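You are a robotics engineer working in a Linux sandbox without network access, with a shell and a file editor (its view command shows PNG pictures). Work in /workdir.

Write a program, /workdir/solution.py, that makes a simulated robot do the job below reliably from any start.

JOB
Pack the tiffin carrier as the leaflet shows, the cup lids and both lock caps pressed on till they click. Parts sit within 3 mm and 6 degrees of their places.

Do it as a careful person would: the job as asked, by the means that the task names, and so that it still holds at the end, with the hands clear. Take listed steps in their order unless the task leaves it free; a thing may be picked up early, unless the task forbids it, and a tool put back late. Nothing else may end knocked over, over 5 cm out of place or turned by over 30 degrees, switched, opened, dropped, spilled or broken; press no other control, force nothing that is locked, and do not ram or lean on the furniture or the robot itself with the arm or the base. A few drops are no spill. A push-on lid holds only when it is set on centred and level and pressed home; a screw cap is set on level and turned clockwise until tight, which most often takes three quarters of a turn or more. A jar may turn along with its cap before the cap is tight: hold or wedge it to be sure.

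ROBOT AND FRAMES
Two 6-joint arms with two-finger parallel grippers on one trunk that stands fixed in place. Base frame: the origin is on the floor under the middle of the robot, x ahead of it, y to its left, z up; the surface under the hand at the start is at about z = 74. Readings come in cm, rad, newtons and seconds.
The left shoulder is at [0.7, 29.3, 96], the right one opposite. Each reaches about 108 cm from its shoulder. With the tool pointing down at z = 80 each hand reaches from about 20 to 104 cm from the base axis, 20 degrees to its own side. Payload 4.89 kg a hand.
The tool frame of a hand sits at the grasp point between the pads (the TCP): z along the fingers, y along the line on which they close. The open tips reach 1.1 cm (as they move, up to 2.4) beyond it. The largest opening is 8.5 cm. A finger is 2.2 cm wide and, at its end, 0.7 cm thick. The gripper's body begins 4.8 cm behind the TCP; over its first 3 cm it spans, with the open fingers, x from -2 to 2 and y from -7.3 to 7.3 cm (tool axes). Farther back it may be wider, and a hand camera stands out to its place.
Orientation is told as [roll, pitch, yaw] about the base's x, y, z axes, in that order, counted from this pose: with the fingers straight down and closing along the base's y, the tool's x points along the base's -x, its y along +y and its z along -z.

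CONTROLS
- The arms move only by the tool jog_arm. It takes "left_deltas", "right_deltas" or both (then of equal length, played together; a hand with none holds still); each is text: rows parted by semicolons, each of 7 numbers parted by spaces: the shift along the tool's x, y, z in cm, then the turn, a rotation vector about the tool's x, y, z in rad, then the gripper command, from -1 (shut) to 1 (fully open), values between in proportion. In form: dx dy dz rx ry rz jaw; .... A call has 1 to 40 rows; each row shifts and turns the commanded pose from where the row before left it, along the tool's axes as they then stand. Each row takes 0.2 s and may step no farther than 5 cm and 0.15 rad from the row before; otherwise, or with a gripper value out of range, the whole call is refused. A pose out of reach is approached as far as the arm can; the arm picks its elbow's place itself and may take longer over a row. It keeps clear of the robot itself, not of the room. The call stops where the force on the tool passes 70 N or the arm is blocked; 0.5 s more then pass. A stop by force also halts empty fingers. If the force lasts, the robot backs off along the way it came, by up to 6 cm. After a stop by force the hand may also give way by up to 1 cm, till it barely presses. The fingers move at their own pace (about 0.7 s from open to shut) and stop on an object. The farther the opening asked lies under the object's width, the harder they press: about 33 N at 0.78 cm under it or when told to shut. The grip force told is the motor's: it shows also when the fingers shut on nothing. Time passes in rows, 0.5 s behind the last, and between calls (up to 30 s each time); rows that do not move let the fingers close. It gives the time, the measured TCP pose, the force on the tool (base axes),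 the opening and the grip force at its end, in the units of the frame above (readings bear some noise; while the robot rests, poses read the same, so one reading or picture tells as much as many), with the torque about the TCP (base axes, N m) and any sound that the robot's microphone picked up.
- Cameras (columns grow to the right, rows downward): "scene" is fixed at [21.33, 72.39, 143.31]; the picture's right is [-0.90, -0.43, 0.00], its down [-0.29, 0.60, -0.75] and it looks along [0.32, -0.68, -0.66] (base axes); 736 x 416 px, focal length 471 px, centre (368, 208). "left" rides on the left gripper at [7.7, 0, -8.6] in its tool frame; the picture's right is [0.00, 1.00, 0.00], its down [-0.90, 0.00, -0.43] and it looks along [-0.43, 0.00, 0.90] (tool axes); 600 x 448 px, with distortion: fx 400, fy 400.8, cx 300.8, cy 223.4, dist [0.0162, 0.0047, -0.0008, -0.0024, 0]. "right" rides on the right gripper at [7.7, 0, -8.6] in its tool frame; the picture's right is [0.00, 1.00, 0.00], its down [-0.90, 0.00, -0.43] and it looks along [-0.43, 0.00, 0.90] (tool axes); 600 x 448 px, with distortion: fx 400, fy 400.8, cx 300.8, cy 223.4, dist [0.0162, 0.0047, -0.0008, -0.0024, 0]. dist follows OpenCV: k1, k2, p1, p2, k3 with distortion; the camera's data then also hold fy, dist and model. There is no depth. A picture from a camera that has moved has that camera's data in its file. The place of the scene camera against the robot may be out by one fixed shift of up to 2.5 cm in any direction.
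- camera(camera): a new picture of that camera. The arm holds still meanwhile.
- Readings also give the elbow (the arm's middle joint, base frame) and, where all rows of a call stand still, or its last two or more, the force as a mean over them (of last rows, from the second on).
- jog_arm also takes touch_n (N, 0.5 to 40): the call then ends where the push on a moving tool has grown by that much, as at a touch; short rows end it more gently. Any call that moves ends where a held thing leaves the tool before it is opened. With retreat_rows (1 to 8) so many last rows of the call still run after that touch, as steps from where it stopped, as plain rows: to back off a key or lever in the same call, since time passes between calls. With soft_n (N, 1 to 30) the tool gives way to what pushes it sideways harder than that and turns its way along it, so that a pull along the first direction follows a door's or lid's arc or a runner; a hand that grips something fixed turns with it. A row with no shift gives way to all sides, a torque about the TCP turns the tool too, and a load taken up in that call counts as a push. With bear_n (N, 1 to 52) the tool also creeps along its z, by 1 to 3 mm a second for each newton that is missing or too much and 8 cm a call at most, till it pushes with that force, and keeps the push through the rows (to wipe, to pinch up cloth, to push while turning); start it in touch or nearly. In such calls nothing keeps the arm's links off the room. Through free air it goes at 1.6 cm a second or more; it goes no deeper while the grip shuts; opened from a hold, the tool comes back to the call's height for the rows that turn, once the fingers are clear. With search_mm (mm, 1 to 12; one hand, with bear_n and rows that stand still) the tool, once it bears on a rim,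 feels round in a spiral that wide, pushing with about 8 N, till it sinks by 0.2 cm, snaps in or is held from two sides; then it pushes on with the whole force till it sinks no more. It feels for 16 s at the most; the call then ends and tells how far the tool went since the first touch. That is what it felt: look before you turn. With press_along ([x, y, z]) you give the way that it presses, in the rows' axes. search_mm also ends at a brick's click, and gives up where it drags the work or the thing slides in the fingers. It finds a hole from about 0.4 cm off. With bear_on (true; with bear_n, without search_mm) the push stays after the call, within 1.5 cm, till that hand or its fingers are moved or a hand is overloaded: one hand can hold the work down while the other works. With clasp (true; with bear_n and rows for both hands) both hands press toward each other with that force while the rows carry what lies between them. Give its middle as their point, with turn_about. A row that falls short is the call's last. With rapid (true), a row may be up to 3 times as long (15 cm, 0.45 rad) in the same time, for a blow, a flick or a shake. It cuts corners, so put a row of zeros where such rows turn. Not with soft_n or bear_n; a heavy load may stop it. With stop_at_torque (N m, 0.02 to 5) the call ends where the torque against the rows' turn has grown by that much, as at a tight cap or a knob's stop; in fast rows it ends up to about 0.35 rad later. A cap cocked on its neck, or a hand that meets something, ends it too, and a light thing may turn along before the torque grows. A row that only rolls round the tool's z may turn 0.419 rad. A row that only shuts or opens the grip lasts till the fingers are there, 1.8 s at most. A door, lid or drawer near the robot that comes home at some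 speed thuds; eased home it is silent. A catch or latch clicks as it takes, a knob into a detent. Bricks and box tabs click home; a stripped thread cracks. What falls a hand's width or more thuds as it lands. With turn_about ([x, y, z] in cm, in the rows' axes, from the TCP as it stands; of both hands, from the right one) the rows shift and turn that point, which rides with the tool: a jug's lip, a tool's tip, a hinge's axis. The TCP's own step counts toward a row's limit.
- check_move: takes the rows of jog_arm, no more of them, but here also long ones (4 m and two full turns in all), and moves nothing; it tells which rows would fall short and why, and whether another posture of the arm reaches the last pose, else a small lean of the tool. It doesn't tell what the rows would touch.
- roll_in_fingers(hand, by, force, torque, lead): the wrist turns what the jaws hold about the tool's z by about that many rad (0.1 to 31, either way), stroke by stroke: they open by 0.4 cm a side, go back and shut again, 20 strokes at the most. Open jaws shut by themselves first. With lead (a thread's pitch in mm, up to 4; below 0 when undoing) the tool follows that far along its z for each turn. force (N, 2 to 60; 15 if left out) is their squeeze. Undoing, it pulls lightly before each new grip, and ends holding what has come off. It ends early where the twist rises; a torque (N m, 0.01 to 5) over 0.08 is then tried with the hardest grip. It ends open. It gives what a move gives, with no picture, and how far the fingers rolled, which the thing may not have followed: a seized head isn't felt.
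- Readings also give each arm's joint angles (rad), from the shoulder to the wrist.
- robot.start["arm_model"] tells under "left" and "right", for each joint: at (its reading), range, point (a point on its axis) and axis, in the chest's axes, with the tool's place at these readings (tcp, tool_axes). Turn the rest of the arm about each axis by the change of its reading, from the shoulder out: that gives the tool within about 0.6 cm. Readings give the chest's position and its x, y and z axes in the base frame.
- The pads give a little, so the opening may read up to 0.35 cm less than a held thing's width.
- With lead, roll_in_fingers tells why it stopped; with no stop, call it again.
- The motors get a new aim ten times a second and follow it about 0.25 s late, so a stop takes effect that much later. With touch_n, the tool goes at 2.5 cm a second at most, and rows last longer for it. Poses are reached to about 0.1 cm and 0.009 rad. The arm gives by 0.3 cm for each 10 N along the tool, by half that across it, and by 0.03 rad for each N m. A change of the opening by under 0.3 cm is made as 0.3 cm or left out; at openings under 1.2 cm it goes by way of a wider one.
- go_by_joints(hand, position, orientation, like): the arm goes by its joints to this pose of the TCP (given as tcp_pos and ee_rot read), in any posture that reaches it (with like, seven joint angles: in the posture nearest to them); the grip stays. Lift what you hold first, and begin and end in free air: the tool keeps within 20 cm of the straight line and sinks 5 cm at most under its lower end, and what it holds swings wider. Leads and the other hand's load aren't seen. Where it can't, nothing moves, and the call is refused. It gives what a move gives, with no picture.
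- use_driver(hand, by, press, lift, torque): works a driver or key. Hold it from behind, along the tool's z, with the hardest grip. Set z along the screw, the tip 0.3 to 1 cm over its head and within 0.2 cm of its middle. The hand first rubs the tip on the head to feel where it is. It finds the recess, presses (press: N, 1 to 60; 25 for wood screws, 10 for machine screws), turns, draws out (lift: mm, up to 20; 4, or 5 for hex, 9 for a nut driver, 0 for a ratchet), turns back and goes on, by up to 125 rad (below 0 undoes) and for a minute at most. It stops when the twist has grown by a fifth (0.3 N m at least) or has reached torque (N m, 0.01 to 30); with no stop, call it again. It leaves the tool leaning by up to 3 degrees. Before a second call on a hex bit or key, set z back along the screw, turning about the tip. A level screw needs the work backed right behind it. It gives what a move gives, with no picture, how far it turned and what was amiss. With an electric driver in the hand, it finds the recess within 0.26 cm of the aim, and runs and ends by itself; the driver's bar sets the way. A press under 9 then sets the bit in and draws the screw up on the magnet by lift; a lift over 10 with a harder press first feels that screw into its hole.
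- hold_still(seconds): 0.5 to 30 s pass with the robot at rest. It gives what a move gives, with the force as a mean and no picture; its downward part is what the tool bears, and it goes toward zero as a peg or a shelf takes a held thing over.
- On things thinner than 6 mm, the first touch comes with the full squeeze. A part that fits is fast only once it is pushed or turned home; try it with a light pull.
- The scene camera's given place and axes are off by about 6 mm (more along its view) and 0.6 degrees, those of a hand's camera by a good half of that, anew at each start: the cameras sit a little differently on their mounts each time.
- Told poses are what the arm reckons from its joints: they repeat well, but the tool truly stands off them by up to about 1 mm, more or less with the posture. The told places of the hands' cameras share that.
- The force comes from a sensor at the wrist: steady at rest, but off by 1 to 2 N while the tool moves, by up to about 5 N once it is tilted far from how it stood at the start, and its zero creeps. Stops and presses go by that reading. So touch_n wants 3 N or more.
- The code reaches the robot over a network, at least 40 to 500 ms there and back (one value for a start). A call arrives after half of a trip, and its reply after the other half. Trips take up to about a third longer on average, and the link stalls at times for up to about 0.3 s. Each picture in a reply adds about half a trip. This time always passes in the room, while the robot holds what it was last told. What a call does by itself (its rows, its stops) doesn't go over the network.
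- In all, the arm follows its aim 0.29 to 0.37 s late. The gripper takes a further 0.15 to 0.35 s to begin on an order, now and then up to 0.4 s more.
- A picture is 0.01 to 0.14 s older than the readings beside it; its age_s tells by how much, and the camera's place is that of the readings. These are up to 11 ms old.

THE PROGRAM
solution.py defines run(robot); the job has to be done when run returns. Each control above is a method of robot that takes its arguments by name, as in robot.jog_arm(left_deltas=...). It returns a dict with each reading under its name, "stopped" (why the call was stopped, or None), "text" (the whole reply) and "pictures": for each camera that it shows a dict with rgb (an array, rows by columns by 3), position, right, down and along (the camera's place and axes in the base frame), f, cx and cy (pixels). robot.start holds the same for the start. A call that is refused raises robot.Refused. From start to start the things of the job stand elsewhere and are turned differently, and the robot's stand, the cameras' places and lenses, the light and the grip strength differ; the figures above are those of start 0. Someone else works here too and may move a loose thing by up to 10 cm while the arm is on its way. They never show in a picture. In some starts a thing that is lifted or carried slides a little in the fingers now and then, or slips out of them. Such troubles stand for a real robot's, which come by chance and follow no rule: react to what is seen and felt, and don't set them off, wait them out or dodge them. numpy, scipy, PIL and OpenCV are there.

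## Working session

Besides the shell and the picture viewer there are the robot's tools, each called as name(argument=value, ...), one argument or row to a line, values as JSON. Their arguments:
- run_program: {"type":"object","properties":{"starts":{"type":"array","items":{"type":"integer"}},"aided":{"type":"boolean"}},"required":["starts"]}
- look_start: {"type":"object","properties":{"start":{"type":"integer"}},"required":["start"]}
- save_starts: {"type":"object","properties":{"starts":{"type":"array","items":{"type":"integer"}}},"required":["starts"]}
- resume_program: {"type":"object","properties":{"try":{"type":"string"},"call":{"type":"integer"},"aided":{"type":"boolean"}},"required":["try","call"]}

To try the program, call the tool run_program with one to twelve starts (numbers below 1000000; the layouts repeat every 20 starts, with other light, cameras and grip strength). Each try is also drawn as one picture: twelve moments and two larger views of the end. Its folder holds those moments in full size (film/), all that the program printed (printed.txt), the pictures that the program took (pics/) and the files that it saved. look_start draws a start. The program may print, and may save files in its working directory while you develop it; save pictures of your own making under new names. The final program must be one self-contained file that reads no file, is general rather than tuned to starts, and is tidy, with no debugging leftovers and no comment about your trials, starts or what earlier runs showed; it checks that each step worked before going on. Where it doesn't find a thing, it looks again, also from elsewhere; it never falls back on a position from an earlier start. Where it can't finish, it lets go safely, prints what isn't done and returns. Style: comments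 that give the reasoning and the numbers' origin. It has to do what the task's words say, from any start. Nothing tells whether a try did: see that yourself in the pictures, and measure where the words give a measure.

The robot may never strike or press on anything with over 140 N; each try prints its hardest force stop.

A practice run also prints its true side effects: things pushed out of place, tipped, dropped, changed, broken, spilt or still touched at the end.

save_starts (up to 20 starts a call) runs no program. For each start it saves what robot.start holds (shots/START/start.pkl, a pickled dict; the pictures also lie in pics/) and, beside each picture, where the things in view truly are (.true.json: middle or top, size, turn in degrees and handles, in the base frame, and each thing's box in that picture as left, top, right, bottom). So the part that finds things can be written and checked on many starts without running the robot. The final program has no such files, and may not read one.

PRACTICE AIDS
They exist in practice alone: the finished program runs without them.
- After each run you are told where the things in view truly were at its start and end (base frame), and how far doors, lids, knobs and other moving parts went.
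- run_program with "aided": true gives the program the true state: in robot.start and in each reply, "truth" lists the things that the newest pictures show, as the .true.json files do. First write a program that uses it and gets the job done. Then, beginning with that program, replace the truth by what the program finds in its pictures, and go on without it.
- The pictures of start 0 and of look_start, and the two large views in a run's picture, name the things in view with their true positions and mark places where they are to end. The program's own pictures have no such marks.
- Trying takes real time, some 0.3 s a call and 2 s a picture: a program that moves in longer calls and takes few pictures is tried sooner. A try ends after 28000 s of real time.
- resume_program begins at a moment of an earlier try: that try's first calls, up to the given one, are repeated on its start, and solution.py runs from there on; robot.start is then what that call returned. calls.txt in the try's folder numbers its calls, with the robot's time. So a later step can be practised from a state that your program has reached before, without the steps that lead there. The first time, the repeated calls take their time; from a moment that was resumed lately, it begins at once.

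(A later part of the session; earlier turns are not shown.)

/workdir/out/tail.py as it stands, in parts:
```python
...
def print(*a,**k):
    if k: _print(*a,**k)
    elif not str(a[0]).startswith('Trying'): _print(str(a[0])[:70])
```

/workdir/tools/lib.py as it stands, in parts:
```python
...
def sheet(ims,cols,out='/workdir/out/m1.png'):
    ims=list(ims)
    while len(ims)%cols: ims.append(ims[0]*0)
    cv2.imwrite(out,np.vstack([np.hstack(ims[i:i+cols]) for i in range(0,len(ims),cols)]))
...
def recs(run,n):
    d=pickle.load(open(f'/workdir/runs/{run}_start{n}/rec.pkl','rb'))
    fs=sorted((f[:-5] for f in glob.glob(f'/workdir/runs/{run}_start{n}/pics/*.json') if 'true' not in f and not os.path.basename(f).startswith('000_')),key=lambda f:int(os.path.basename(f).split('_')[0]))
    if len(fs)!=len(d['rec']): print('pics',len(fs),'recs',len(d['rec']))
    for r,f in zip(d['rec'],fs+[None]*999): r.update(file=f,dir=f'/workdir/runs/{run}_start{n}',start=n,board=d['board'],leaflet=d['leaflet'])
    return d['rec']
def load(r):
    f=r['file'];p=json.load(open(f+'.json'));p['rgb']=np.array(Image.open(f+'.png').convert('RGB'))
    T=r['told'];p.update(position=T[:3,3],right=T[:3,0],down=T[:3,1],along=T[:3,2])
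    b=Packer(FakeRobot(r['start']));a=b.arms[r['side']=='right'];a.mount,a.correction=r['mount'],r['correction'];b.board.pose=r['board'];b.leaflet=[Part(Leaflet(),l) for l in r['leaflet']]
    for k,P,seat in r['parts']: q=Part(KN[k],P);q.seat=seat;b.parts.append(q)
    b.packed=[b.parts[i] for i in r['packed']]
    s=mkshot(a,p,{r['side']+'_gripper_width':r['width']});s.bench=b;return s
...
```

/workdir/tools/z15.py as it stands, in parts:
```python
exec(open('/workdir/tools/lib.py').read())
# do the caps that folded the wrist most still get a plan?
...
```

run_program(
  starts=[1000,1001,1002,1003,1004,1005,1006,1007,1008,1009,1010,1011],
)

```text
start 1000: the program ran to its end; ended at 1924 s after 732 calls; force stops 0; side effects: none; picture: runs/047_start1000/film.png
truly, at the start (base frame, cm): tiffin frame middle [69.5, -9.5, 84.4], turned -90.0 degrees; green tiffin tier middle [75.8, 35.0, 77.6], turned -22.0 degrees; cream tiffin tier middle [73.5, 9.0, 77.6], turned 0.0 degrees; pink tiffin tier middle [73.5, -28.0, 77.6], turned 0.0 degrees; dhal cup middle [60.5, 30.0, 76.5], turned -90.0 degrees; dhal cup middle [60.5, 21.5, 76.5], turned -90.0 degrees; roti parcel middle [57.5, 7.3, 76.6], turned 105.0 degrees; roti parcel middle [58.1, 43.8, 75.6], turned -123.0 degrees; vadai fritter middle [47.4, -25.7, 75.1], turned -90.0 degrees; vadai fritter middle [48.3, -41.0, 75.6], turned 12.0 degrees; vadai fritter middle [54.8, -25.1, 76.1], turned 36.0 degrees; vadai fritter middle [56.0, -40.7, 76.1], turned 155.0 degrees; tiffin cover middle [74.5, -45.3, 76.6], turned -90.0 degrees; tiffin handle middle [54.5, -9.5, 78.8], turned -90.0 degrees; orange cup lid middle [53.3, 30.0, 75.8], turned -90.0 degrees; orange cup lid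 middle [53.3, 21.0, 75.8], turned -90.0 degrees
truly, at the end (base frame, cm): tiffin frame middle [69.5, -9.5, 84.4], turned -90.0 degrees; green tiffin tier middle [69.6, -9.4, 78.9], turned -90.0 degrees; cream tiffin tier middle [69.6, -9.5, 83.6], turned 90.0 degrees; pink tiffin tier middle [69.6, -9.5, 88.3], turned 90.0 degrees; roti parcel middle [72.1, -9.6, 83.1], turned 90.0 degrees; roti parcel middle [67.1, -9.5, 83.1], turned 90.0 degrees; vadai fritter middle [72.2, -12.0, 87.3], turned -141.0 degrees; vadai fritter middle [67.0, -12.2, 87.3], turned 71.0 degrees; vadai fritter middle [72.3, -6.8, 87.3], turned -152.0 degrees; tiffin cover middle [69.7, -9.5, 92.0], turned -63.0 degrees; tiffin handle middle [69.5, -9.5, 94.2], turned -90.0 degrees; brass lock cap middle [69.5, -1.5, 93.6], turned 126.0 degrees; brass lock cap middle [69.5, -17.5, 93.6], turned -120.0 degrees; yellow t-shirt middle [66.0, 77.1, 78.4], its own corners (two of the hem, then the upper outer ends) [[67.2, 70.2, 74.1], [66.8, 91.2, 74.9], [72.1, 82.5, 74.1], [71.1, 78.6, 74.1]], the middle of its top edge [73.2, 84.1, 74.1], 14% lying open
Trying again: the dhal cup was not where it was expected.
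The tiffin carrier is packed.

start 1001: the program ran to its end; ended at 1825 s after 661 calls; force stops 0; side effects: none; picture: runs/047_start1001/film.png
truly, at the start (base frame, cm): tiffin frame middle [69.5, -4.5, 84.4], turned -90.0 degrees; green tiffin tier middle [80.8, 37.7, 77.6], turned -51.0 degrees; cream tiffin tier middle [72.2, 15.2, 77.6], turned 96.0 degrees; pink tiffin tier middle [73.5, -23.0, 77.6], turned 0.0 degrees; dhal cup middle [57.7, 38.9, 76.5], turned -170.0 degrees; dhal cup middle [52.8, 10.5, 76.5], turned 168.0 degrees; roti parcel middle [52.3, 21.7, 76.6], turned -180.0 degrees; roti parcel middle [60.7, 14.0, 76.6], turned -90.0 degrees; vadai fritter middle [56.3, -45.7, 76.1], turned -61.0 degrees; vadai fritter middle [58.7, -30.0, 76.1], turned -88.0 degrees; vadai fritter middle [60.2, -20.5, 76.1], turned -90.0 degrees; vadai fritter middle [82.5, -11.3, 76.1], turned -109.0 degrees; tiffin cover middle [74.5, -40.3, 76.6], turned -90.0 degrees; tiffin handle middle [54.5, -4.5, 78.8], turned -90.0 degrees; orange cup lid middle [49.3, 38.2, 75.4], turned -41.0 degrees; orange cup lid middle [52.9, 28.6, 75.8], turned 83.0 degrees
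truly, at the end (base frame, cm): tiffin frame middle [69.5, -4.5, 84.4], turned -90.0 degrees; green tiffin tier middle [69.6, -4.5, 78.9], turned -90.0 degrees; cream tiffin tier middle [69.6, -4.5, 83.6], turned -90.0 degrees; pink tiffin tier middle [69.5, -4.6, 88.3], turned 90.0 degrees; roti parcel middle [72.1, -4.6, 83.1], turned 89.0 degrees; roti parcel middle [67.0, -4.4, 83.1], turned -90.0 degrees; vadai fritter middle [72.2, -2.0, 87.3], turned 8.0 degrees; vadai fritter middle [66.8, -1.9, 87.3], turned -132.0 degrees; vadai fritter middle [66.9, -7.3, 87.3], turned -49.0 degrees; vadai fritter middle [72.2, -7.1, 87.3], turned 8.0 degrees; tiffin cover middle [69.5, -4.5, 92.0], turned -58.0 degrees; tiffin handle middle [69.5, -4.5, 94.2], turned -90.0 degrees; brass lock cap middle [69.5, 3.5, 93.6], turned 149.0 degrees; brass lock cap middle [69.5, -12.5, 93.6], turned -107.0 degrees
Trying again: the vadai does not sit right.
The tiffin carrier is packed.

start 1002: the program ran to its end; ended at 2922 s after 949 calls; force stops 0; side effects: none; picture: runs/047_start1002/film.png
truly, at the start (base frame, cm): tiffin frame middle [82.5, -7.8, 84.4], turned 173.0 degrees; green tiffin tier middle [90.2, 35.2, 77.5], turned -89.0 degrees; cream tiffin tier middle [88.5, 9.0, 77.6], turned 0.0 degrees; pink tiffin tier middle [88.5, -28.0, 77.6], turned 0.0 degrees; dhal cup middle [76.6, 33.3, 76.5], turned 26.0 degrees; dhal cup middle [77.2, 21.0, 76.5], turned 116.0 degrees; roti parcel middle [66.7, 6.0, 76.6], turned 57.0 degrees; roti parcel middle [75.7, 9.0, 76.6], turned -90.0 degrees; vadai fritter middle [68.0, -25.5, 76.1], turned -90.0 degrees; vadai fritter middle [73.9, -25.8, 76.1], turned 89.0 degrees; vadai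 fritter middle [96.7, -48.2, 76.1], turned -55.0 degrees; vadai fritter middle [67.9, -49.5, 76.1], turned 77.0 degrees; tiffin cover middle [84.7, -44.4, 76.6], turned 90.0 degrees; tiffin handle middle [69.5, -9.5, 78.8], turned -90.0 degrees; orange cup lid middle [64.3, 39.3, 74.8], turned 166.0 degrees; orange cup lid middle [68.0, 24.0, 75.8], turned 170.0 degrees
truly, at the end (base frame, cm): tiffin frame middle [82.5, -7.8, 84.4], turned 173.0 degrees; green tiffin tier middle [82.6, -7.7, 78.9], turned 173.0 degrees; cream tiffin tier middle [82.6, -7.8, 83.6], turned -7.0 degrees; pink tiffin tier middle [82.5, -7.9, 88.3], turned -7.0 degrees; tiffin cover middle [82.5, -8.0, 92.0], turned 103.0 degrees; tiffin handle middle [82.4, -7.7, 92.3], turned 173.0 degrees; brass lock cap middle [62.0, -37.9, 74.8], turned 162.0 degrees; brass lock cap middle [63.1, -24.0, 74.8], turned 93.0 degrees
Trying again: the fingers met something on their way to the cup lid.
Trying again: the cup lid was not where it was expected.
Trying again: the handle does not sit right.
Trying again: no hand can bring the handle to its place.
Trying again: no hand can bring the handle to its place.
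Trying again: no hand can bring the handle to its place.
Trying again: no hand can bring the handle to its place.
Trying again: no hand can bring the handle to its place.
Trying again: a handle is nowhere to be seen.
Trying again: a handle is nowhere to be seen.
Trying again: a handle is nowhere to be seen.
Giving up: the handle could not be packed. Not packed: 1 handle, 2 lock cap.

start 1003: the program ran to its end; ended at 2225 s after 846 calls; force stops 0; side effects: none; picture: runs/047_start1003/film.png
truly, at the start (base frame, cm): tiffin frame middle [82.7, -12.4, 84.4], turned -10.0 degrees; green tiffin tier middle [83.5, 26.0, 77.6], turned 0.0 degrees; cream tiffin tier middle [83.5, 9.0, 77.6], turned 0.0 degrees; pink tiffin tier middle [84.8, -29.7, 77.6], turned 178.0 degrees; dhal cup middle [79.8, 40.8, 75.5], turned -54.0 degrees; dhal cup middle [70.5, 21.5, 76.5], turned -90.0 degrees; roti parcel middle [60.0, 10.8, 76.6], turned -54.0 degrees; roti parcel middle [69.8, 7.4, 76.6], turned 79.0 degrees; vadai fritter middle [62.1, -43.9, 76.1], turned -31.0 degrees; vadai fritter middle [61.5, -51.5, 76.1], turned 105.0 degrees; vadai fritter middle [70.2, -25.5, 76.1], turned -90.0 degrees; vadai fritter middle [73.4, -41.5, 76.1], turned -154.0 degrees; tiffin cover middle [84.5, -45.3, 76.6], turned -90.0 degrees; tiffin handle middle [64.5, -9.5, 78.8], turned -90.0 degrees; orange cup lid middle [63.3, 30.0, 75.8], turned -90.0 degrees; orange cup lid middle [63.3, 21.0, 75.8], turned -90.0 degrees
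truly, at the end (base frame, cm): tiffin frame middle [82.6, -12.4, 84.4], turned -10.0 degrees; green tiffin tier middle [82.6, -12.5, 78.9], turned -10.0 degrees; cream tiffin tier middle [82.7, -12.4, 83.6], turned -10.0 degrees; pink tiffin tier middle [82.5, -12.4, 88.3], turned 170.0 degrees; roti parcel middle [82.9, -10.0, 83.1], turned -9.0 degrees; tiffin cover middle [82.6, -12.4, 92.0], turned -133.0 degrees; tiffin handle middle [82.6, -12.3, 94.2], turned 170.0 degrees; brass lock cap middle [74.7, -11.1, 93.6], turned -158.0 degrees; brass lock cap middle [90.5, -13.7, 93.6], turned -88.0 degrees
Trying again: the dhal cup was not where it was expected.
Trying again: the cream tier is no longer under the hand.
Trying again: the cream tier was not where it was expected.
Trying again: the cover slipped out of the fingers.
Trying again: the cover slipped out of the fingers.
Trying again: the handle slipped out of the fingers.
Trying again: the lock cap was not where it was expected.
The tiffin carrier is packed.

start 1004: the program ran to its end; ended at 1715 s after 695 calls; force stops 0; side effects: none; picture: runs/047_start1004/film.png
truly, at the start (base frame, cm): tiffin frame middle [77.5, -6.1, 84.4], turned -10.0 degrees; green tiffin tier middle [86.5, 33.4, 77.6], turned 140.0 degrees; cream tiffin tier middle [83.5, 14.0, 77.6], turned 0.0 degrees; pink tiffin tier middle [83.5, -23.0, 77.6], turned 0.0 degrees; dhal cup middle [70.5, 35.0, 76.5], turned -90.0 degrees; dhal cup middle [69.9, 47.2, 75.5], turned 106.0 degrees; roti parcel middle [64.0, 17.1, 76.6], turned 83.0 degrees; roti parcel middle [70.7, 14.0, 76.6], turned -90.0 degrees; vadai fritter middle [58.5, -2.0, 75.7], turned -136.0 degrees; vadai fritter middle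 [57.4, -40.2, 75.1], turned 92.0 degrees; vadai fritter middle [60.5, -20.7, 76.1], turned -113.0 degrees; vadai fritter middle [58.5, -30.2, 75.7], turned -71.0 degrees; tiffin cover middle [84.5, -40.3, 76.6], turned -90.0 degrees; tiffin handle middle [64.5, -4.5, 78.8], turned -90.0 degrees; orange cup lid middle [58.4, 34.4, 75.5], turned 178.0 degrees; orange cup lid middle [68.5, 27.9, 75.8], turned 176.0 degrees
truly, at the end (base frame, cm): tiffin frame middle [77.5, -6.1, 84.4], turned -10.0 degrees; green tiffin tier middle [77.5, -6.0, 78.9], turned 170.0 degrees; cream tiffin tier middle [77.5, -6.0, 83.6], turned -10.0 degrees; pink tiffin tier middle [77.4, -6.1, 88.3], turned -10.0 degrees; roti parcel middle [77.1, -8.5, 83.1], turned -9.0 degrees; roti parcel middle [78.0, -3.6, 83.1], turned -10.0 degrees; tiffin cover middle [77.5, -6.1, 92.0], turned -66.0 degrees; tiffin handle middle [77.4, -6.1, 94.2], turned -10.0 degrees; brass lock cap middle [85.4, -7.5, 93.6], turned -81.0 degrees; brass lock cap middle [69.6, -4.6, 93.6], turned -175.0 degrees
Trying again: the cream tier is no longer under the hand.
Trying again: the cream tier was not where it was expected.
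Trying again: the vadai does not sit right.
The tiffin carrier is packed.

start 1005: the program ran to its end; ended at 1534 s after 614 calls; force stops 0; side effects: none; picture: runs/047_start1005/film.png
truly, at the start (base frame, cm): tiffin frame middle [70.0, 3.5, 84.4], turned -89.0 degrees; green tiffin tier middle [78.1, 45.7, 77.6], turned -85.0 degrees; cream tiffin tier middle [73.6, 22.1, 77.6], turned 1.0 degrees; pink tiffin tier middle [74.5, -14.9, 77.6], turned 1.0 degrees; dhal cup middle [48.2, 43.5, 76.3], turned -5.0 degrees; dhal cup middle [51.7, 21.0, 76.5], turned 141.0 degrees; roti parcel middle [48.8, 11.2, 76.3], turned 83.0 degrees; roti parcel middle [60.9, 23.1, 76.6], turned -92.0 degrees; vadai fritter middle [53.0, -14.1, 76.1], turned -162.0 degrees; vadai fritter middle [50.9, -28.8, 76.1], turned 103.0 degrees; vadai fritter middle [61.1, -12.8, 76.1], turned -89.0 degrees; vadai fritter middle [61.4, -25.1, 76.1], turned -73.0 degrees; tiffin cover middle [75.9, -32.2, 76.6], turned -89.0 degrees; tiffin handle middle [55.0, 3.1, 78.8], turned -89.0 degrees; orange cup lid middle [65.5, 34.6, 75.8], turned 93.0 degrees; orange cup lid middle [49.8, 31.6, 75.8], turned -168.0 degrees
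truly, at the end (base frame, cm): tiffin frame middle [70.0, 3.5, 84.4], turned -89.0 degrees; green tiffin tier middle [70.0, 3.5, 78.9], turned 91.0 degrees; cream tiffin tier middle [70.1, 3.5, 83.6], turned -89.0 degrees; pink tiffin tier middle [70.1, 3.5, 88.3], turned -89.0 degrees; roti parcel middle [67.6, 3.5, 83.1], turned 93.0 degrees; roti parcel middle [72.6, 3.6, 83.1], turned -88.0 degrees; vadai fritter middle [72.8, 1.0, 87.3], turned 62.0 degrees; vadai fritter middle [67.4, 6.1, 87.3], turned -146.0 degrees; vadai fritter middle [72.7, 6.1, 87.3], turned -37.0 degrees; tiffin cover middle [70.1, 3.4, 92.0], turned -57.0 degrees; tiffin handle middle [70.1, 3.5, 94.2], turned -89.0 degrees; brass lock cap middle [70.2, -4.5, 93.6], turned -118.0 degrees; brass lock cap middle [69.9, 11.5, 93.6], turned 137.0 degrees
The tiffin carrier is packed.

start 1006: the program ran to its end; ended at 1845 s after 714 calls; force stops 0; side effects: none; picture: runs/047_start1006/film.png
truly, at the start (base frame, cm): tiffin frame middle [79.5, 5.5, 84.4], turned -90.0 degrees; green tiffin tier middle [85.5, 43.6, 77.6], turned 53.0 degrees; cream tiffin tier middle [83.5, 24.0, 77.6], turned 0.0 degrees; pink tiffin tier middle [83.5, -13.0, 77.6], turned 0.0 degrees; dhal cup middle [63.4, 33.7, 76.5], turned 6.0 degrees; dhal cup middle [70.5, 36.5, 76.5], turned -90.0 degrees; roti parcel middle [63.5, 24.0, 76.6], turned -90.0 degrees; roti parcel middle [70.7, 24.0, 76.6], turned -90.0 degrees; vadai fritter middle [58.4, -23.2, 75.6], turned -86.0 degrees; vadai fritter middle [60.2, -33.2, 76.1], turned 160.0 degrees; vadai fritter middle [59.8, 6.3, 76.1], turned -96.0 degrees; vadai fritter middle [57.4, -4.3, 75.1], turned 37.0 degrees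; tiffin cover middle [84.5, -30.3, 76.6], turned -90.0 degrees; tiffin handle middle [64.5, 5.5, 78.8], turned -90.0 degrees; orange cup lid middle [67.5, 48.4, 75.8], turned 85.0 degrees; orange cup lid middle [66.1, 58.2, 74.8], turned 83.0 degrees
truly, at the end (base frame, cm): tiffin frame middle [79.5, 5.6, 84.4], turned -90.0 degrees; green tiffin tier middle [79.7, 5.6, 78.9], turned -90.0 degrees; cream tiffin tier middle [79.7, 5.5, 83.6], turned 90.0 degrees; pink tiffin tier middle [79.6, 5.6, 88.3], turned -90.0 degrees; tiffin cover middle [79.6, 5.5, 92.0], turned -65.0 degrees; tiffin handle middle [79.6, 5.6, 94.2], turned -91.0 degrees; brass lock cap middle [79.5, -2.4, 93.6], turned -111.0 degrees; brass lock cap middle [79.6, 13.6, 93.6], turned 128.0 degrees
Trying again: the lock cap slipped out of the fingers.
The tiffin carrier is packed.

start 1007: the program ran to its end; ended at 1816 s after 694 calls; force stops 0; side effects: none; picture: runs/047_start1007/film.png
truly, at the start (base frame, cm): tiffin frame middle [75.1, -3.8, 84.4], turned -89.0 degrees; green tiffin tier middle [78.4, 31.7, 77.6], turned 1.0 degrees; cream tiffin tier middle [82.2, 16.0, 77.6], turned -3.0 degrees; pink tiffin tier middle [79.4, -22.3, 77.6], turned 1.0 degrees; dhal cup middle [65.3, 35.5, 76.5], turned -89.0 degrees; dhal cup middle [65.5, 27.0, 76.5], turned -89.0 degrees; roti parcel middle [55.7, 15.7, 76.6], turned 36.0 degrees; roti parcel middle [66.8, 16.8, 76.6], turned -138.0 degrees; vadai fritter middle [53.6, -1.6, 75.6], turned -64.0 degrees; vadai fritter middle [56.5, -32.6, 76.1], turned -84.0 degrees; vadai fritter middle [59.0, -24.2, 76.1], turned 171.0 degrees; vadai fritter middle [66.2, -27.5, 76.1], turned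 -89.0 degrees; tiffin cover middle [80.7, -39.5, 76.6], turned -89.0 degrees; tiffin handle middle [60.1, -4.1, 78.8], turned -89.0 degrees; orange cup lid middle [56.3, 41.0, 75.4], turned 161.0 degrees; orange cup lid middle [54.8, 25.9, 75.8], turned -66.0 degrees
truly, at the end (base frame, cm): tiffin frame middle [70.2, -0.7, 84.4], turned -89.0 degrees; green tiffin tier middle [70.2, -0.7, 78.9], turned -89.0 degrees; cream tiffin tier middle [70.3, -0.8, 83.6], turned -89.0 degrees; pink tiffin tier middle [70.3, -0.8, 88.3], turned 91.0 degrees; vadai fritter middle [67.5, 1.9, 87.3], turned -97.0 degrees; vadai fritter middle [72.9, -3.4, 87.3], turned -120.0 degrees; vadai fritter middle [72.8, 2.0, 87.3], turned -150.0 degrees; vadai fritter middle [67.7, -3.4, 87.3], turned -49.0 degrees; tiffin cover middle [70.3, -0.7, 92.0], turned -68.0 degrees; tiffin handle middle [70.2, -0.6, 94.2], turned -89.0 degrees; brass lock cap middle [70.0, 7.3, 93.6], turned 165.0 degrees; brass lock cap middle [70.4, -8.7, 93.6], turned -88.0 degrees
Trying again: the vadai is not in the fingers.
The tiffin carrier is packed.

start 1008: the program ran to its end; ended at 1921 s after 744 calls; force stops 0; side effects: none; picture: runs/047_start1008/film.png
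truly, at the start (base frame, cm): tiffin frame middle [79.5, -9.5, 84.4], turned -90.0 degrees; green tiffin tier middle [92.6, 25.9, 77.6], turned 179.0 degrees; cream tiffin tier middle [83.5, 9.0, 77.6], turned 0.0 degrees; pink tiffin tier middle [83.5, -28.0, 77.6], turned 0.0 degrees; dhal cup middle [81.1, 41.9, 75.5], turned -30.0 degrees; dhal cup middle [72.7, 28.2, 76.5], turned 63.0 degrees; roti parcel middle [64.4, 18.3, 76.6], turned -10.0 degrees; roti parcel middle [70.7, 9.0, 76.6], turned -90.0 degrees; vadai fritter middle [58.1, -46.0, 75.6], turned 179.0 degrees; vadai fritter middle [69.9, -40.4, 76.1], turned 149.0 degrees; vadai fritter middle [57.8, -13.3, 75.5], turned 38.0 degrees; vadai fritter middle [70.2, -33.0, 76.1], turned -90.0 degrees; tiffin cover middle [83.1, -46.1, 76.6], turned -162.0 degrees; tiffin handle middle [64.5, -9.5, 78.8], turned -90.0 degrees; orange cup lid middle [61.8, 36.7, 75.3], turned -171.0 degrees; orange cup lid middle [63.3, 26.9, 75.8], turned 180.0 degrees
truly, at the end (base frame, cm): tiffin frame middle [79.6, -9.5, 84.4], turned -89.0 degrees; green tiffin tier middle [79.5, -9.5, 78.9], turned 91.0 degrees; cream tiffin tier middle [79.5, -9.5, 83.6], turned 91.0 degrees; pink tiffin tier middle [79.6, -9.5, 88.3], turned -89.0 degrees; roti parcel middle [82.0, -9.5, 83.1], turned 90.0 degrees; roti parcel middle [77.0, -9.6, 83.1], turned 92.0 degrees; tiffin cover middle [79.7, -9.5, 92.0], turned -130.0 degrees; tiffin handle middle [79.6, -9.5, 94.2], turned -89.0 degrees; brass lock cap middle [79.5, -1.5, 93.6], turned 142.0 degrees
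Trying again: the roti parcel was not where it was expected.
Trying again: the vadai does not sit right.
The tiffin carrier is packed.

start 1009: the program ran to its end; ended at 1977 s after 811 calls; force stops 0; side effects: none; picture: runs/047_start1009/film.png
truly, at the start (base frame, cm): tiffin frame middle [75.8, 13.4, 84.4], turned 0.0 degrees; green tiffin tier middle [83.4, 51.1, 77.6], turned 116.0 degrees; cream tiffin tier middle [78.5, 29.0, 77.6], turned 0.0 degrees; pink tiffin tier middle [78.5, -8.0, 77.6], turned 0.0 degrees; dhal cup middle [65.5, 50.0, 76.5], turned -90.0 degrees; dhal cup middle [65.5, 41.5, 76.5], turned -90.0 degrees; roti parcel middle [53.4, 27.4, 76.4], turned 78.0 degrees; roti parcel middle [65.7, 29.0, 76.6], turned -90.0 degrees; vadai fritter middle [53.7, 7.9, 75.7], turned -17.0 degrees; vadai fritter middle [52.5, -29.5, 75.3], turned -133.0 degrees; vadai fritter middle [60.9, -27.6, 76.1], turned -108.0 degrees; vadai fritter middle [55.2, -11.6, 76.1], turned 166.0 degrees; tiffin cover middle [79.5, -25.3, 76.6], turned -90.0 degrees; tiffin handle middle [59.5, 10.5, 78.8], turned -90.0 degrees; orange cup lid middle [56.2, 53.8, 75.6], turned 9.0 degrees; orange cup lid middle [54.8, 43.5, 75.8], turned 155.0 degrees
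truly, at the end (base frame, cm): tiffin frame middle [75.8, 13.4, 84.4], turned -1.0 degrees; green tiffin tier middle [75.8, 13.4, 78.9], turned 179.0 degrees; cream tiffin tier middle [75.9, 13.5, 83.6], turned -1.0 degrees; pink tiffin tier middle [75.8, 13.6, 88.3], turned -1.0 degrees; tiffin cover middle [75.8, 13.5, 92.0], turned -60.0 degrees; tiffin handle middle [75.8, 13.5, 94.2], turned -1.0 degrees; brass lock cap middle [83.8, 13.3, 93.6], turned 73.0 degrees
Trying again: the dhal cup was not where it was expected.
Trying again: the vadai does not sit right.
Trying again: the vadai was not where it was expected.
Trying again: the lock cap was not where it was expected.
The tiffin carrier is packed.

start 1010: the program ran to its end; ended at 1685 s after 663 calls; force stops 0; side effects: none; picture: runs/047_start1010/film.png
truly, at the start (base frame, cm): tiffin frame middle [63.5, -9.9, 84.4], turned -90.0 degrees; green tiffin tier middle [73.1, 31.2, 77.6], turned 41.0 degrees; cream tiffin tier middle [67.6, 8.6, 77.6], turned 0.0 degrees; pink tiffin tier middle [67.5, -28.4, 77.6], turned 0.0 degrees; dhal cup middle [54.6, 29.6, 76.5], turned -90.0 degrees; dhal cup middle [49.1, 40.0, 75.5], turned -168.0 degrees; roti parcel middle [46.4, 4.3, 76.6], turned 176.0 degrees; roti parcel middle [54.8, 8.6, 76.6], turned -90.0 degrees; vadai fritter middle [46.3, -39.3, 76.1], turned 165.0 degrees; vadai fritter middle [75.4, -14.4, 76.1], turned -29.0 degrees; vadai fritter middle [42.4, -11.0, 75.6], turned 140.0 degrees; vadai fritter middle [50.5, -28.1, 76.1], turned 134.0 degrees; tiffin cover middle [68.5, -45.7, 76.6], turned -90.0 degrees; tiffin handle middle [48.5, -9.9, 78.8], turned -90.0 degrees; orange cup lid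 middle [46.3, 11.8, 75.8], turned -174.0 degrees; orange cup lid middle [52.5, 20.8, 75.8], turned -143.0 degrees
truly, at the end (base frame, cm): tiffin frame middle [63.5, -9.9, 84.4], turned -90.0 degrees; green tiffin tier middle [63.5, -9.9, 78.9], turned -90.0 degrees; cream tiffin tier middle [63.6, -9.8, 83.6], turned -90.0 degrees; pink tiffin tier middle [63.6, -9.9, 88.3], turned 90.0 degrees; roti parcel middle [66.1, -9.8, 83.1], turned 90.0 degrees; roti parcel middle [61.1, -9.9, 83.1], turned -90.0 degrees; vadai fritter middle [66.2, -7.3, 87.3], turned -138.0 degrees; vadai fritter middle [60.8, -7.2, 87.3], turned 119.0 degrees; vadai fritter middle [66.3, -12.5, 87.3], turned 85.0 degrees; tiffin cover middle [63.5, -9.9, 92.0], turned -59.0 degrees; tiffin handle middle [63.6, -9.9, 94.2], turned -91.0 degrees; brass lock cap middle [63.6, -17.9, 93.6], turned -109.0 degrees; brass lock cap middle [63.5, -1.9, 93.6], turned 156.0 degrees
Trying again: the lock cap slipped out of the fingers.
The tiffin carrier is packed.

start 1011: the program ran to its end; ended at 2127 s after 843 calls; force stops 0; side effects: none; picture: runs/047_start1011/film.png
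truly, at the start (base frame, cm): tiffin frame middle [69.7, -4.3, 84.4], turned -90.0 degrees; green tiffin tier middle [76.5, 35.3, 77.6], turned -104.0 degrees; cream tiffin tier middle [73.6, 14.2, 77.6], turned 0.0 degrees; pink tiffin tier middle [73.8, -22.8, 77.6], turned 0.0 degrees; dhal cup middle [61.2, 36.2, 76.5], turned 17.0 degrees; dhal cup middle [60.5, 26.7, 76.5], turned -90.0 degrees; roti parcel middle [50.6, 9.9, 76.6], turned -21.0 degrees; roti parcel middle [51.1, 20.1, 76.6], turned -45.0 degrees; vadai fritter middle [50.5, -23.1, 76.1], turned -77.0 degrees; vadai fritter middle [62.5, -37.1, 76.1], turned -115.0 degrees; vadai fritter middle [51.8, -37.5, 76.1], turned 135.0 degrees; vadai fritter middle [81.1, -11.7, 76.1], turned -156.0 degrees; tiffin cover middle [75.0, -40.0, 76.6], turned -90.0 degrees; tiffin handle middle [54.7, -4.4, 78.8], turned -90.0 degrees; orange cup lid middle [53.3, 38.2, 75.8], turned -80.0 degrees; orange cup lid middle [48.5, -1.9, 75.5], turned 87.0 degrees
truly, at the end (base frame, cm): tiffin frame middle [69.7, -4.3, 84.4], turned -89.0 degrees; green tiffin tier middle [69.7, -4.4, 78.9], turned -89.0 degrees; cream tiffin tier middle [69.7, -4.4, 83.6], turned 91.0 degrees; pink tiffin tier middle [69.8, -4.3, 88.3], turned 90.0 degrees; tiffin cover middle [69.8, -4.2, 92.0], turned -62.0 degrees; tiffin handle middle [69.8, -4.2, 94.2], turned -89.0 degrees; brass lock cap middle [69.8, -12.3, 93.6], turned -120.0 degrees; brass lock cap middle [69.6, 3.7, 93.6], turned 157.0 degrees
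Trying again: the green tier slipped out of the fingers.
Trying again: the vadai does not sit right.
Trying again: the vadai is not in the fingers.
Trying again: the vadai does not sit right.
Trying again: the vadai does not sit right.
The tiffin carrier is packed.
```

```bash
cd /workdir && cat lk.sh && grep -n "ATTEMPT" runs/047_start1002/log.txt | tail -16 && awk '/ATTEMPT cover/{f=1} f' runs/047_start1002/log.txt | cut -c1-200 | head -90
```

```text
#!/bin/sh
# lk.sh run start FROMPATTERN TOPATTERN [width]
awk -v a="ATTEMPT $3" -v b="ATTEMPT $4" 'index($0,a){f=1} index($0,b){f=0} f' /workdir/runs/$1_start$2/log.txt | sed -e 's/the force on the tool changed by as much as was asked; the *c* *o*/touch /' -e "s/jog {'touch_n': 4.0} stopped in //" -e 's/ hand)//' -e 's/  */ /g' -e 's/\[ /[/g' -e 's/ \]/]/g' -e 's/ None tcp/ tcp/' -e 's/the commanded pose is now the measured one//' | cut -c1-${5:-150}
151:[413 1173s] ATTEMPT vadai [-2.61  2.61 11.2 ]
169:[468 1282s] ATTEMPT vadai [ 2.61 -2.61 11.2 ]
183:[512 1384s] ATTEMPT vadai [ 2.61  2.61 11.2 ]
196:[552 1485s] ATTEMPT vadai [-2.61 -2.61 11.2 ]
200:[556 1495s] ATTEMPT vadai [-2.61  2.61 11.2 ]
204:[560 1505s] ATTEMPT vadai [ 2.61 -2.61 11.2 ]
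208:[565 1522s] ATTEMPT cover [ 0.   0.  15.3]
216:[589 1594s] ATTEMPT handle [ 0.   0.  15.3]
235:[622 1681s] ATTEMPT handle [ 0.   0.  15.3]
241:[626 1693s] ATTEMPT handle [ 0.   0.  15.3]
247:[630 1731s] ATTEMPT handle [ 0.   0.  15.3]
253:[634 1768s] ATTEMPT handle [ 0.   0.  15.3]
260:[642 1816s] ATTEMPT handle [ 0.   0.  15.3]
266:[646 1853s] ATTEMPT handle [ 0.   0.  15.3]
282:[776 2305s] ATTEMPT handle [ 0.   0.  15.3]
288:[862 2596s] ATTEMPT handle [ 0.   0.  15.3]
[565 1522s] ATTEMPT cover [ 0.   0.  15.3]
[570 1540s]   measure cover [ 84.72 -44.49  76.73] sc 0.97 tilt 0 
[570 1540s]  carry right cost 0.6 g0.5 pick 0.0/4.59 put 0.0/4.59 lean 6,6 to [82.52 -7.93 90.49]
[577 1561s]   picked w 2.42 gf 29.0
[579 1569s]   hold [-0.02  0.01  0.14][ 0. -0.  0.] sc 0.83 was  now 
[579 1569s]   carrier sc 0.90 n 17 d [-0.    0.04 -0.  ] 0.0 
[589 1594s]   measure cover [82.54 -8.08 92.03] sc 0.94 tilt 0 
[589 1594s]   sits True [-0.04  0.19 -0.11]
[589 1594s] ATTEMPT handle [ 0.   0.  15.3]
[593 1605s]   measure handle [69.53 -9.61 79.  ] sc 0.87 tilt 0 
[593 1605s]  carry right cost 7.9 g3.2 pick 3.2/3.97 put 1.4/3.97 lean 28,28 to [82.54 -8.08 90.49]
[600 1625s]   picked w 1.75 gf 28.7
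[603 1637s]   hold [-0.02  0.02 -0.01][0. 0. 0.] sc 0.64 was  now 
[603 1637s]   carrier sc 0.80 n 38 d [-0.13  0.02 -0.  ] 0.0 
[605 1642s]    jog {'touch_n': 4.0} stopped in row 13 (right hand): the force on the tool changed by as much as was asked; the None tcp [81.93, -7.6, 101.32] F [1.6, -0.1, 0.6] w 1.75
[605 1642s]    left 0.50
[606 1644s]    jog {'touch_n': 6.0} stopped in row 3 (right hand): the force on the tool changed by as much as was asked; the  None tcp [81.9, -7.61, 101.16] F [0.3, -0.4, -0.6] w 1.75
[606 1644s]    left 3.34
[609 1647s]   hold [-0.01 -0.45  0.1 ][ 8.1 -0.9 -3.5] sc 0.72 was  now 
[609 1647s]   carrier sc 0.72 n 48 d [-0.03 -0.01 -0.  ] 0.2 
[611 1650s]   hold [-0.    0.    0.02][-0.  -0.  -0.1] sc 0.63 was  now 
[611 1650s]   carrier sc 0.76 n 41 d [ 0.01  0.02 -0.  ] 0.0 
[613 1655s]    jog {'touch_n': 4.0} stopped in row 12 (right hand): the force on the tool changed by as much as was asked; the None tcp [81.92, -7.77, 101.44] F [0.6, 0.5, -0.1] w 1.75
[613 1655s]    left 0.55
[622 1681s]   measure handle [82.56 -9.09 90.43] sc 0.62 tilt 33 
[622 1681s]   sits False [-0.3   1.01 -3.92]
[622 1681s]   ! attempt the handle does not sit right
[622 1681s] ATTEMPT handle [ 0.   0.  15.3]
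[626 1693s]   measure handle [82.16 -9.05 90.34] sc 0.59 tilt 34 
[626 1693s]   sits False [ 0.1   1.02 -4.01]
[626 1693s]   plan_relay
[626 1693s]   ! plan_relay no hand can bring the handle to its place
[626 1693s]   ! attempt no hand can bring the handle to its place
[626 1693s] ATTEMPT handle [ 0.   0.  15.3]
[630 1731s]   measure handle [82.25 -8.92 90.28] sc 0.59 tilt 37 
[630 1731s]   sits False [ 0.03  0.88 -4.07]
[630 1731s]   plan_relay
[630 1731s]   ! plan_relay no hand can bring the handle to its place
[630 1731s]   ! attempt no hand can bring the handle to its place
[630 1731s] ATTEMPT handle [ 0.   0.  15.3]
[634 1768s]   measure handle [82.36 -8.96 90.27] sc 0.59 tilt 36 
[634 1768s]   sits False [-0.09  0.9  -4.07]
[634 1768s]   plan_relay
[634 1768s]   ! plan_relay no hand can bring the handle to its place
[634 1768s]   ! attempt no hand can bring the handle to its place
[634 1768s] ATTEMPT handle [ 0.   0.  15.3]
[638 1806s]   measure handle None
[642 1816s]   measure handle [82.26 -8.93 90.27] sc 0.58 tilt 36 
[642 1816s]   sits False [ 0.01  0.88 -4.07]
[642 1816s]   plan_relay
[642 1816s]   ! plan_relay no hand can bring the handle to its place
[642 1816s]   ! attempt no hand can bring the handle to its place
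[642 1816s] ATTEMPT handle [ 0.   0.  15.3]
[646 1853s]   measure handle [82.27 -8.93 90.29] sc 0.58 tilt 36 
[646 1853s]   sits False [ 0.    0.88 -4.06]
[646 1853s]   plan_relay
[646 1853s]   ! plan_relay no hand can bring the handle to its place
[646 1853s]   ! attempt no hand can bring the handle to its place
[646 1853s] ATTEMPT handle [ 0.   0.  15.3]
[650 1891s]   measure handle None
[654 1901s]   measure handle None
[654 1901s]  search handle
[663 1939s]   measure handle None
[667 1948s]   measure handle None
[671 1965s]   measure handle None
[675 1974s]   measure handle None
[679 1993s]   measure handle None
[683 2004s]   measure handle None
[712 2088s]   measure handle None
[716 2096s]   measure handle None
[720 2132s]   measure handle None
[724 2141s]   measure handle None
[776 2305s]   ! search a handle is nowhere to be seen
[776 2305s]   ! attempt a handle is nowhere to be seen
[776 2305s] ATTEMPT handle [ 0.   0.  15.3]
[776 2305s]  search handle
[806 2423s]   measure handle None
[810 2431s]   measure handle None
[862 2596s]   ! search a handle is nowhere to be seen
[862 2596s]   ! attempt a handle is nowhere to be seen
[862 2596s] ATTEMPT handle [ 0.   0.  15.3]
[862 2596s]  search handle
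[892 2715s]   measure handle None
[896 2723s]   measure handle None
[948 2887s]   ! search a handle is nowhere to be seen
[948 2887s]   ! attempt a handle is nowhere to be seen
[949 2922s] real 4741
```

View /workdir/runs/047_start1002/film.png

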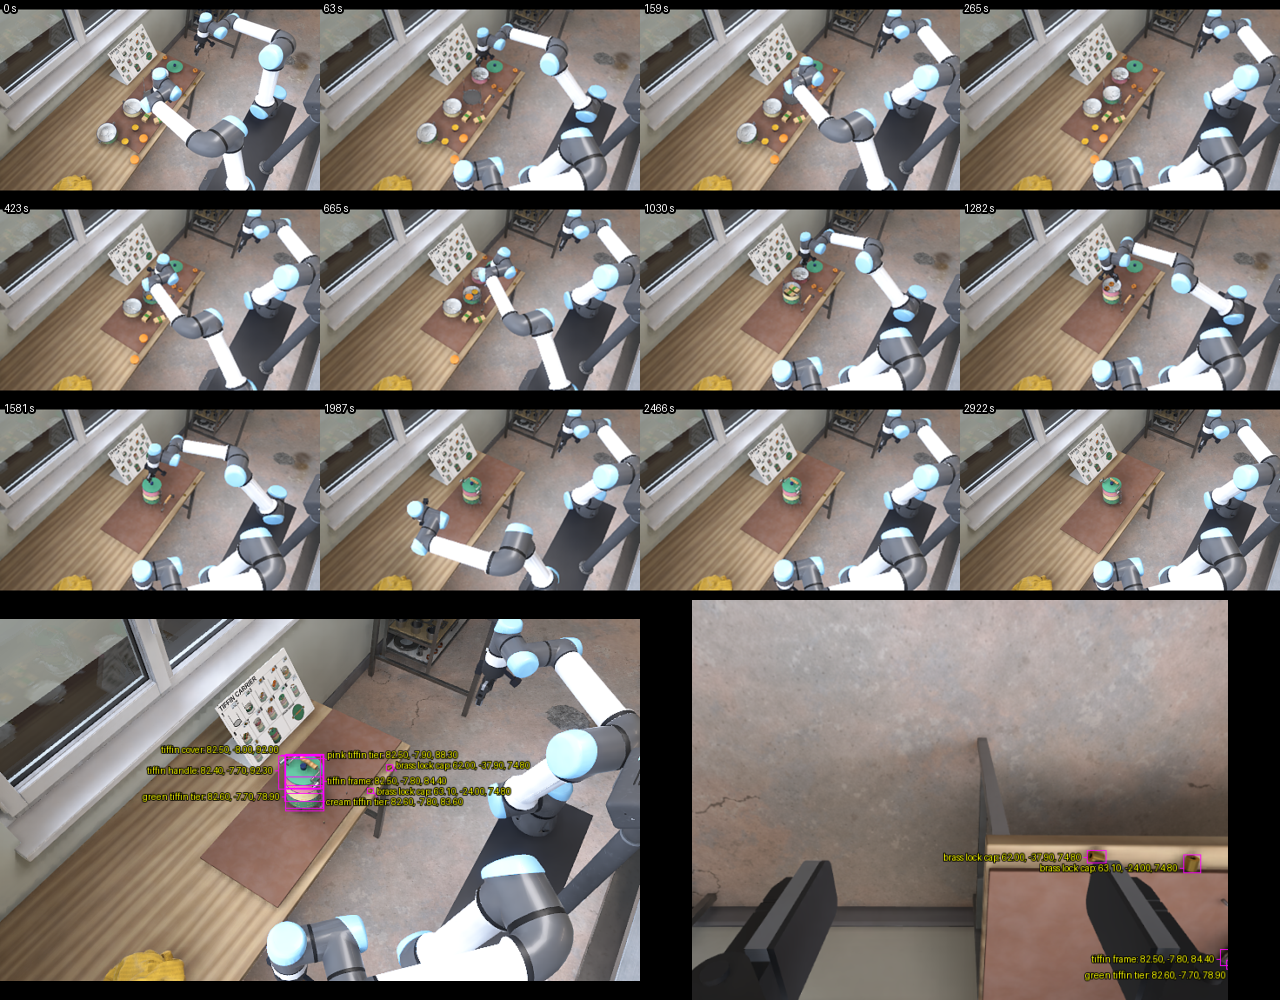

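```bash
cd /workdir && export OMP_NUM_THREADS=1 && tail -qn1 runs/047_start10*/log.txt | tr '\n' ' '; grep -n "class Handle" -A62 src/20_parts.py; cat > tools/z16.py <<'E'
exec(open('/workdir/tools/lib.py').read())
R=recs('047',1002);ims=[]
for r in R:
    if 596<=r['n']<=622:
        s=load(r);b=s.bench
        items=[]
        print(r['n'],r['where'][-1],r['load'])
        im=s.rgb[:,:,::-1].copy();cv2.putText(im,str(r['n']),(3,18),0,.6,(0,255,255),2);ims.append(im)
sheet(ims,3)
E
python tools/z16.py
```

```text
[732 1924s] real 2869 [661 1824s] real 2714 [949 2922s] real 4741 [846 2225s] real 3239 [695 1715s] real 2667 [614 1534s] real 2361 [714 1845s] real 2758 [694 1816s] real 2770 [744 1921s] real 2872 [811 1977s] real 2988 [663 1685s] real 2608 [843 2127s] real 3195 389:class Handle(Kind):
390-    """A wooden bar on a steel bow, with a sleeve for each rod."""
391-
392-    name = "handle"
393-    colour, patch = (0.1, 0.45, 0.25, 0.65), (13, 6.8)  # the wooden bar
394-    height, spin, distance, width = 7.7, 180, 27, 1.77
395-    play, threaded, eye = 1.1, True, (ROD_X, 0, 0)
396-    slack = (0.1, 0.1, 1, 10, 10, 1.5)  # the round bar can also roll
397-    rests, mark, leans = (np.eye(4), turn("x", 90)), (0, 0, 6.83), Tier.leans
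398-    sleeves = ring_ends(2.2)
399-    steel = [lathe([(radius, low), (radius, high)], (side * x, 0), 24)  # its legs and sleeves
400-             for x, radius, low, high in ((5.52, 0.24, 2.0, 5.4), (ROD_X, 0.84, 0, 2.2)) for side in (-1, 1)]
401-    bar = moved(shift(z=6.83) @ turn("y", 90), lathe([(0.88, -3.6), (0.88, 3.6)], count=32))
402-    body = np.vstack([bar] + [wall(0.88, 2.2, (x, 0)) for x in (-ROD_X, ROD_X)])
403-    shell = np.vstack([body[len(bar):]] + [straight((-3.6, y, z), (3.6, y, z)) for y, z in
404-                                           ((-0.88, 6.83), (0, 7.7), (0.88, 6.83))]
405-                      + [straight((x, y, 2.0), (x, y, 6.3)) for x in (-5.6, 5.6) for y in (-0.3, 0.3)]
406-                      + [straight((-5.2, 0, 7.1), (5.2, 0, 7.1))])
407-
408-    def edges(self, eye):
409-        from_above = abs(eye[1]) < 1.2 * eye[2]
410-        return np.vstack([outline(self.bar, eye, YELLOW, 40), self.sleeves if from_above else flanks(self.steel, eye)])
411-
412-    def grasps(self):
413-        # The frame may stand so near that the hand has to roll round the bar, away from a rod. Rolled by
414-        # 75 degrees, with only the fingers' ends round the bar, it stands a fallen handle up again.
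415-        by_bar = [Grasp(abs(lean) / 12 + abs(roll) / 12 + abs(x), shift(x, 0, 6.83) @ turn("x", roll)
416-                        @ pinch((0, 0, 0), self.width, lean) @ shift(z=1.3 if abs(roll) < 75 else 0.3), self.width)
417-                  for x in (0, 2, -2) for roll in (0, 15, -15, 30, -30, 75, -75) for lean in self.leans]
418-        # Where the bar has fallen against the carrier, the handle is first moved clear by a leg.
419-        return by_bar + [Grasp(4 + abs(lean) / 12, shift(x, 0, 3.7) @ turn("x", -90) @ turn("z", 90)
420-                               @ edge_pinch((0, 0, -0.65), 0.5, lean) @ turn("z", flip), 0.5)
421-                         for x in (-5.52, 5.52) for lean in (0, 14, -14) for flip in (0, 180)]
422-
423-
424-class Cap(Kind):
425-    """It rests on its side, with the bore at -x and the closed, coned end at +x."""
426-
427-    name, count = "lock cap", 2
428-    colour, patch = (-0.05, 0.5, 0.42, 3.0), (3.6, 0.85)
429-    height, distance, width, squeeze = 1.7, 15, 1.69, 0.47
430-    rests, righted = (np.eye(4), turn("y", -90), turn("y", 90)), (0, 0, 0)
431-    play, threaded, eye = 0.9, True, (-1.05, 0, 0.85)
432-    drop = 0.25  # well on the rod by then, it slides the rest, and the fingers keep off the handle
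433-    lying = shift(x=-1.05, z=0.85) @ turn("y", 90)  # from its own axes: z from the bore to the top
434-    body = moved(lying, lathe([(0.825, 0), (0.825, 1.77), (0.45, 2.08)], count=32))
435-    shell = moved(lying, lathe([(0.85, 0), (0.85, 0.9), (0.85, 1.75), (0.48, 2.1)]))
436-
437-    def edges(self, eye):
438-        return outline(self.body, eye, WARM, 40)
439-
440-    def spins(self):
441-        return [self.lying @ spin @ inverse(self.lying) for spin in super().spins()]
442-
443-    def grasps(self):
444-        # Leaning 45 degrees toward the closed end, the tool leans as much the other way once the
445-        # cap stands upright. One corner of the 2.2 cm wide fingertips keeps 1.7 mm off the board,
446-        # the other may stand out past the bore unless the cap stands on it. Unflipped, the camera
447-        # looks down on the lying cap and from the side at the rod.
448-        found = []
449-        for lean, flip in itertools.product((45, 33, 57, 22, 0, 70, 90), (0, 180)):
450-            cos, sin = math.cos(math.radians(lean)), math.sin(math.radians(lean))
451-            tips = (1.1 * cos - 1.5, 0, 0.17 + 1.1 * sin) if lean < 60 else (1.1 * cos - 0.8, 0, 0.85 - cos)
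596 take_hold None
603 check_hold handle
609 check_hold handle
611 check_hold handle
620 view None
622 view None
```

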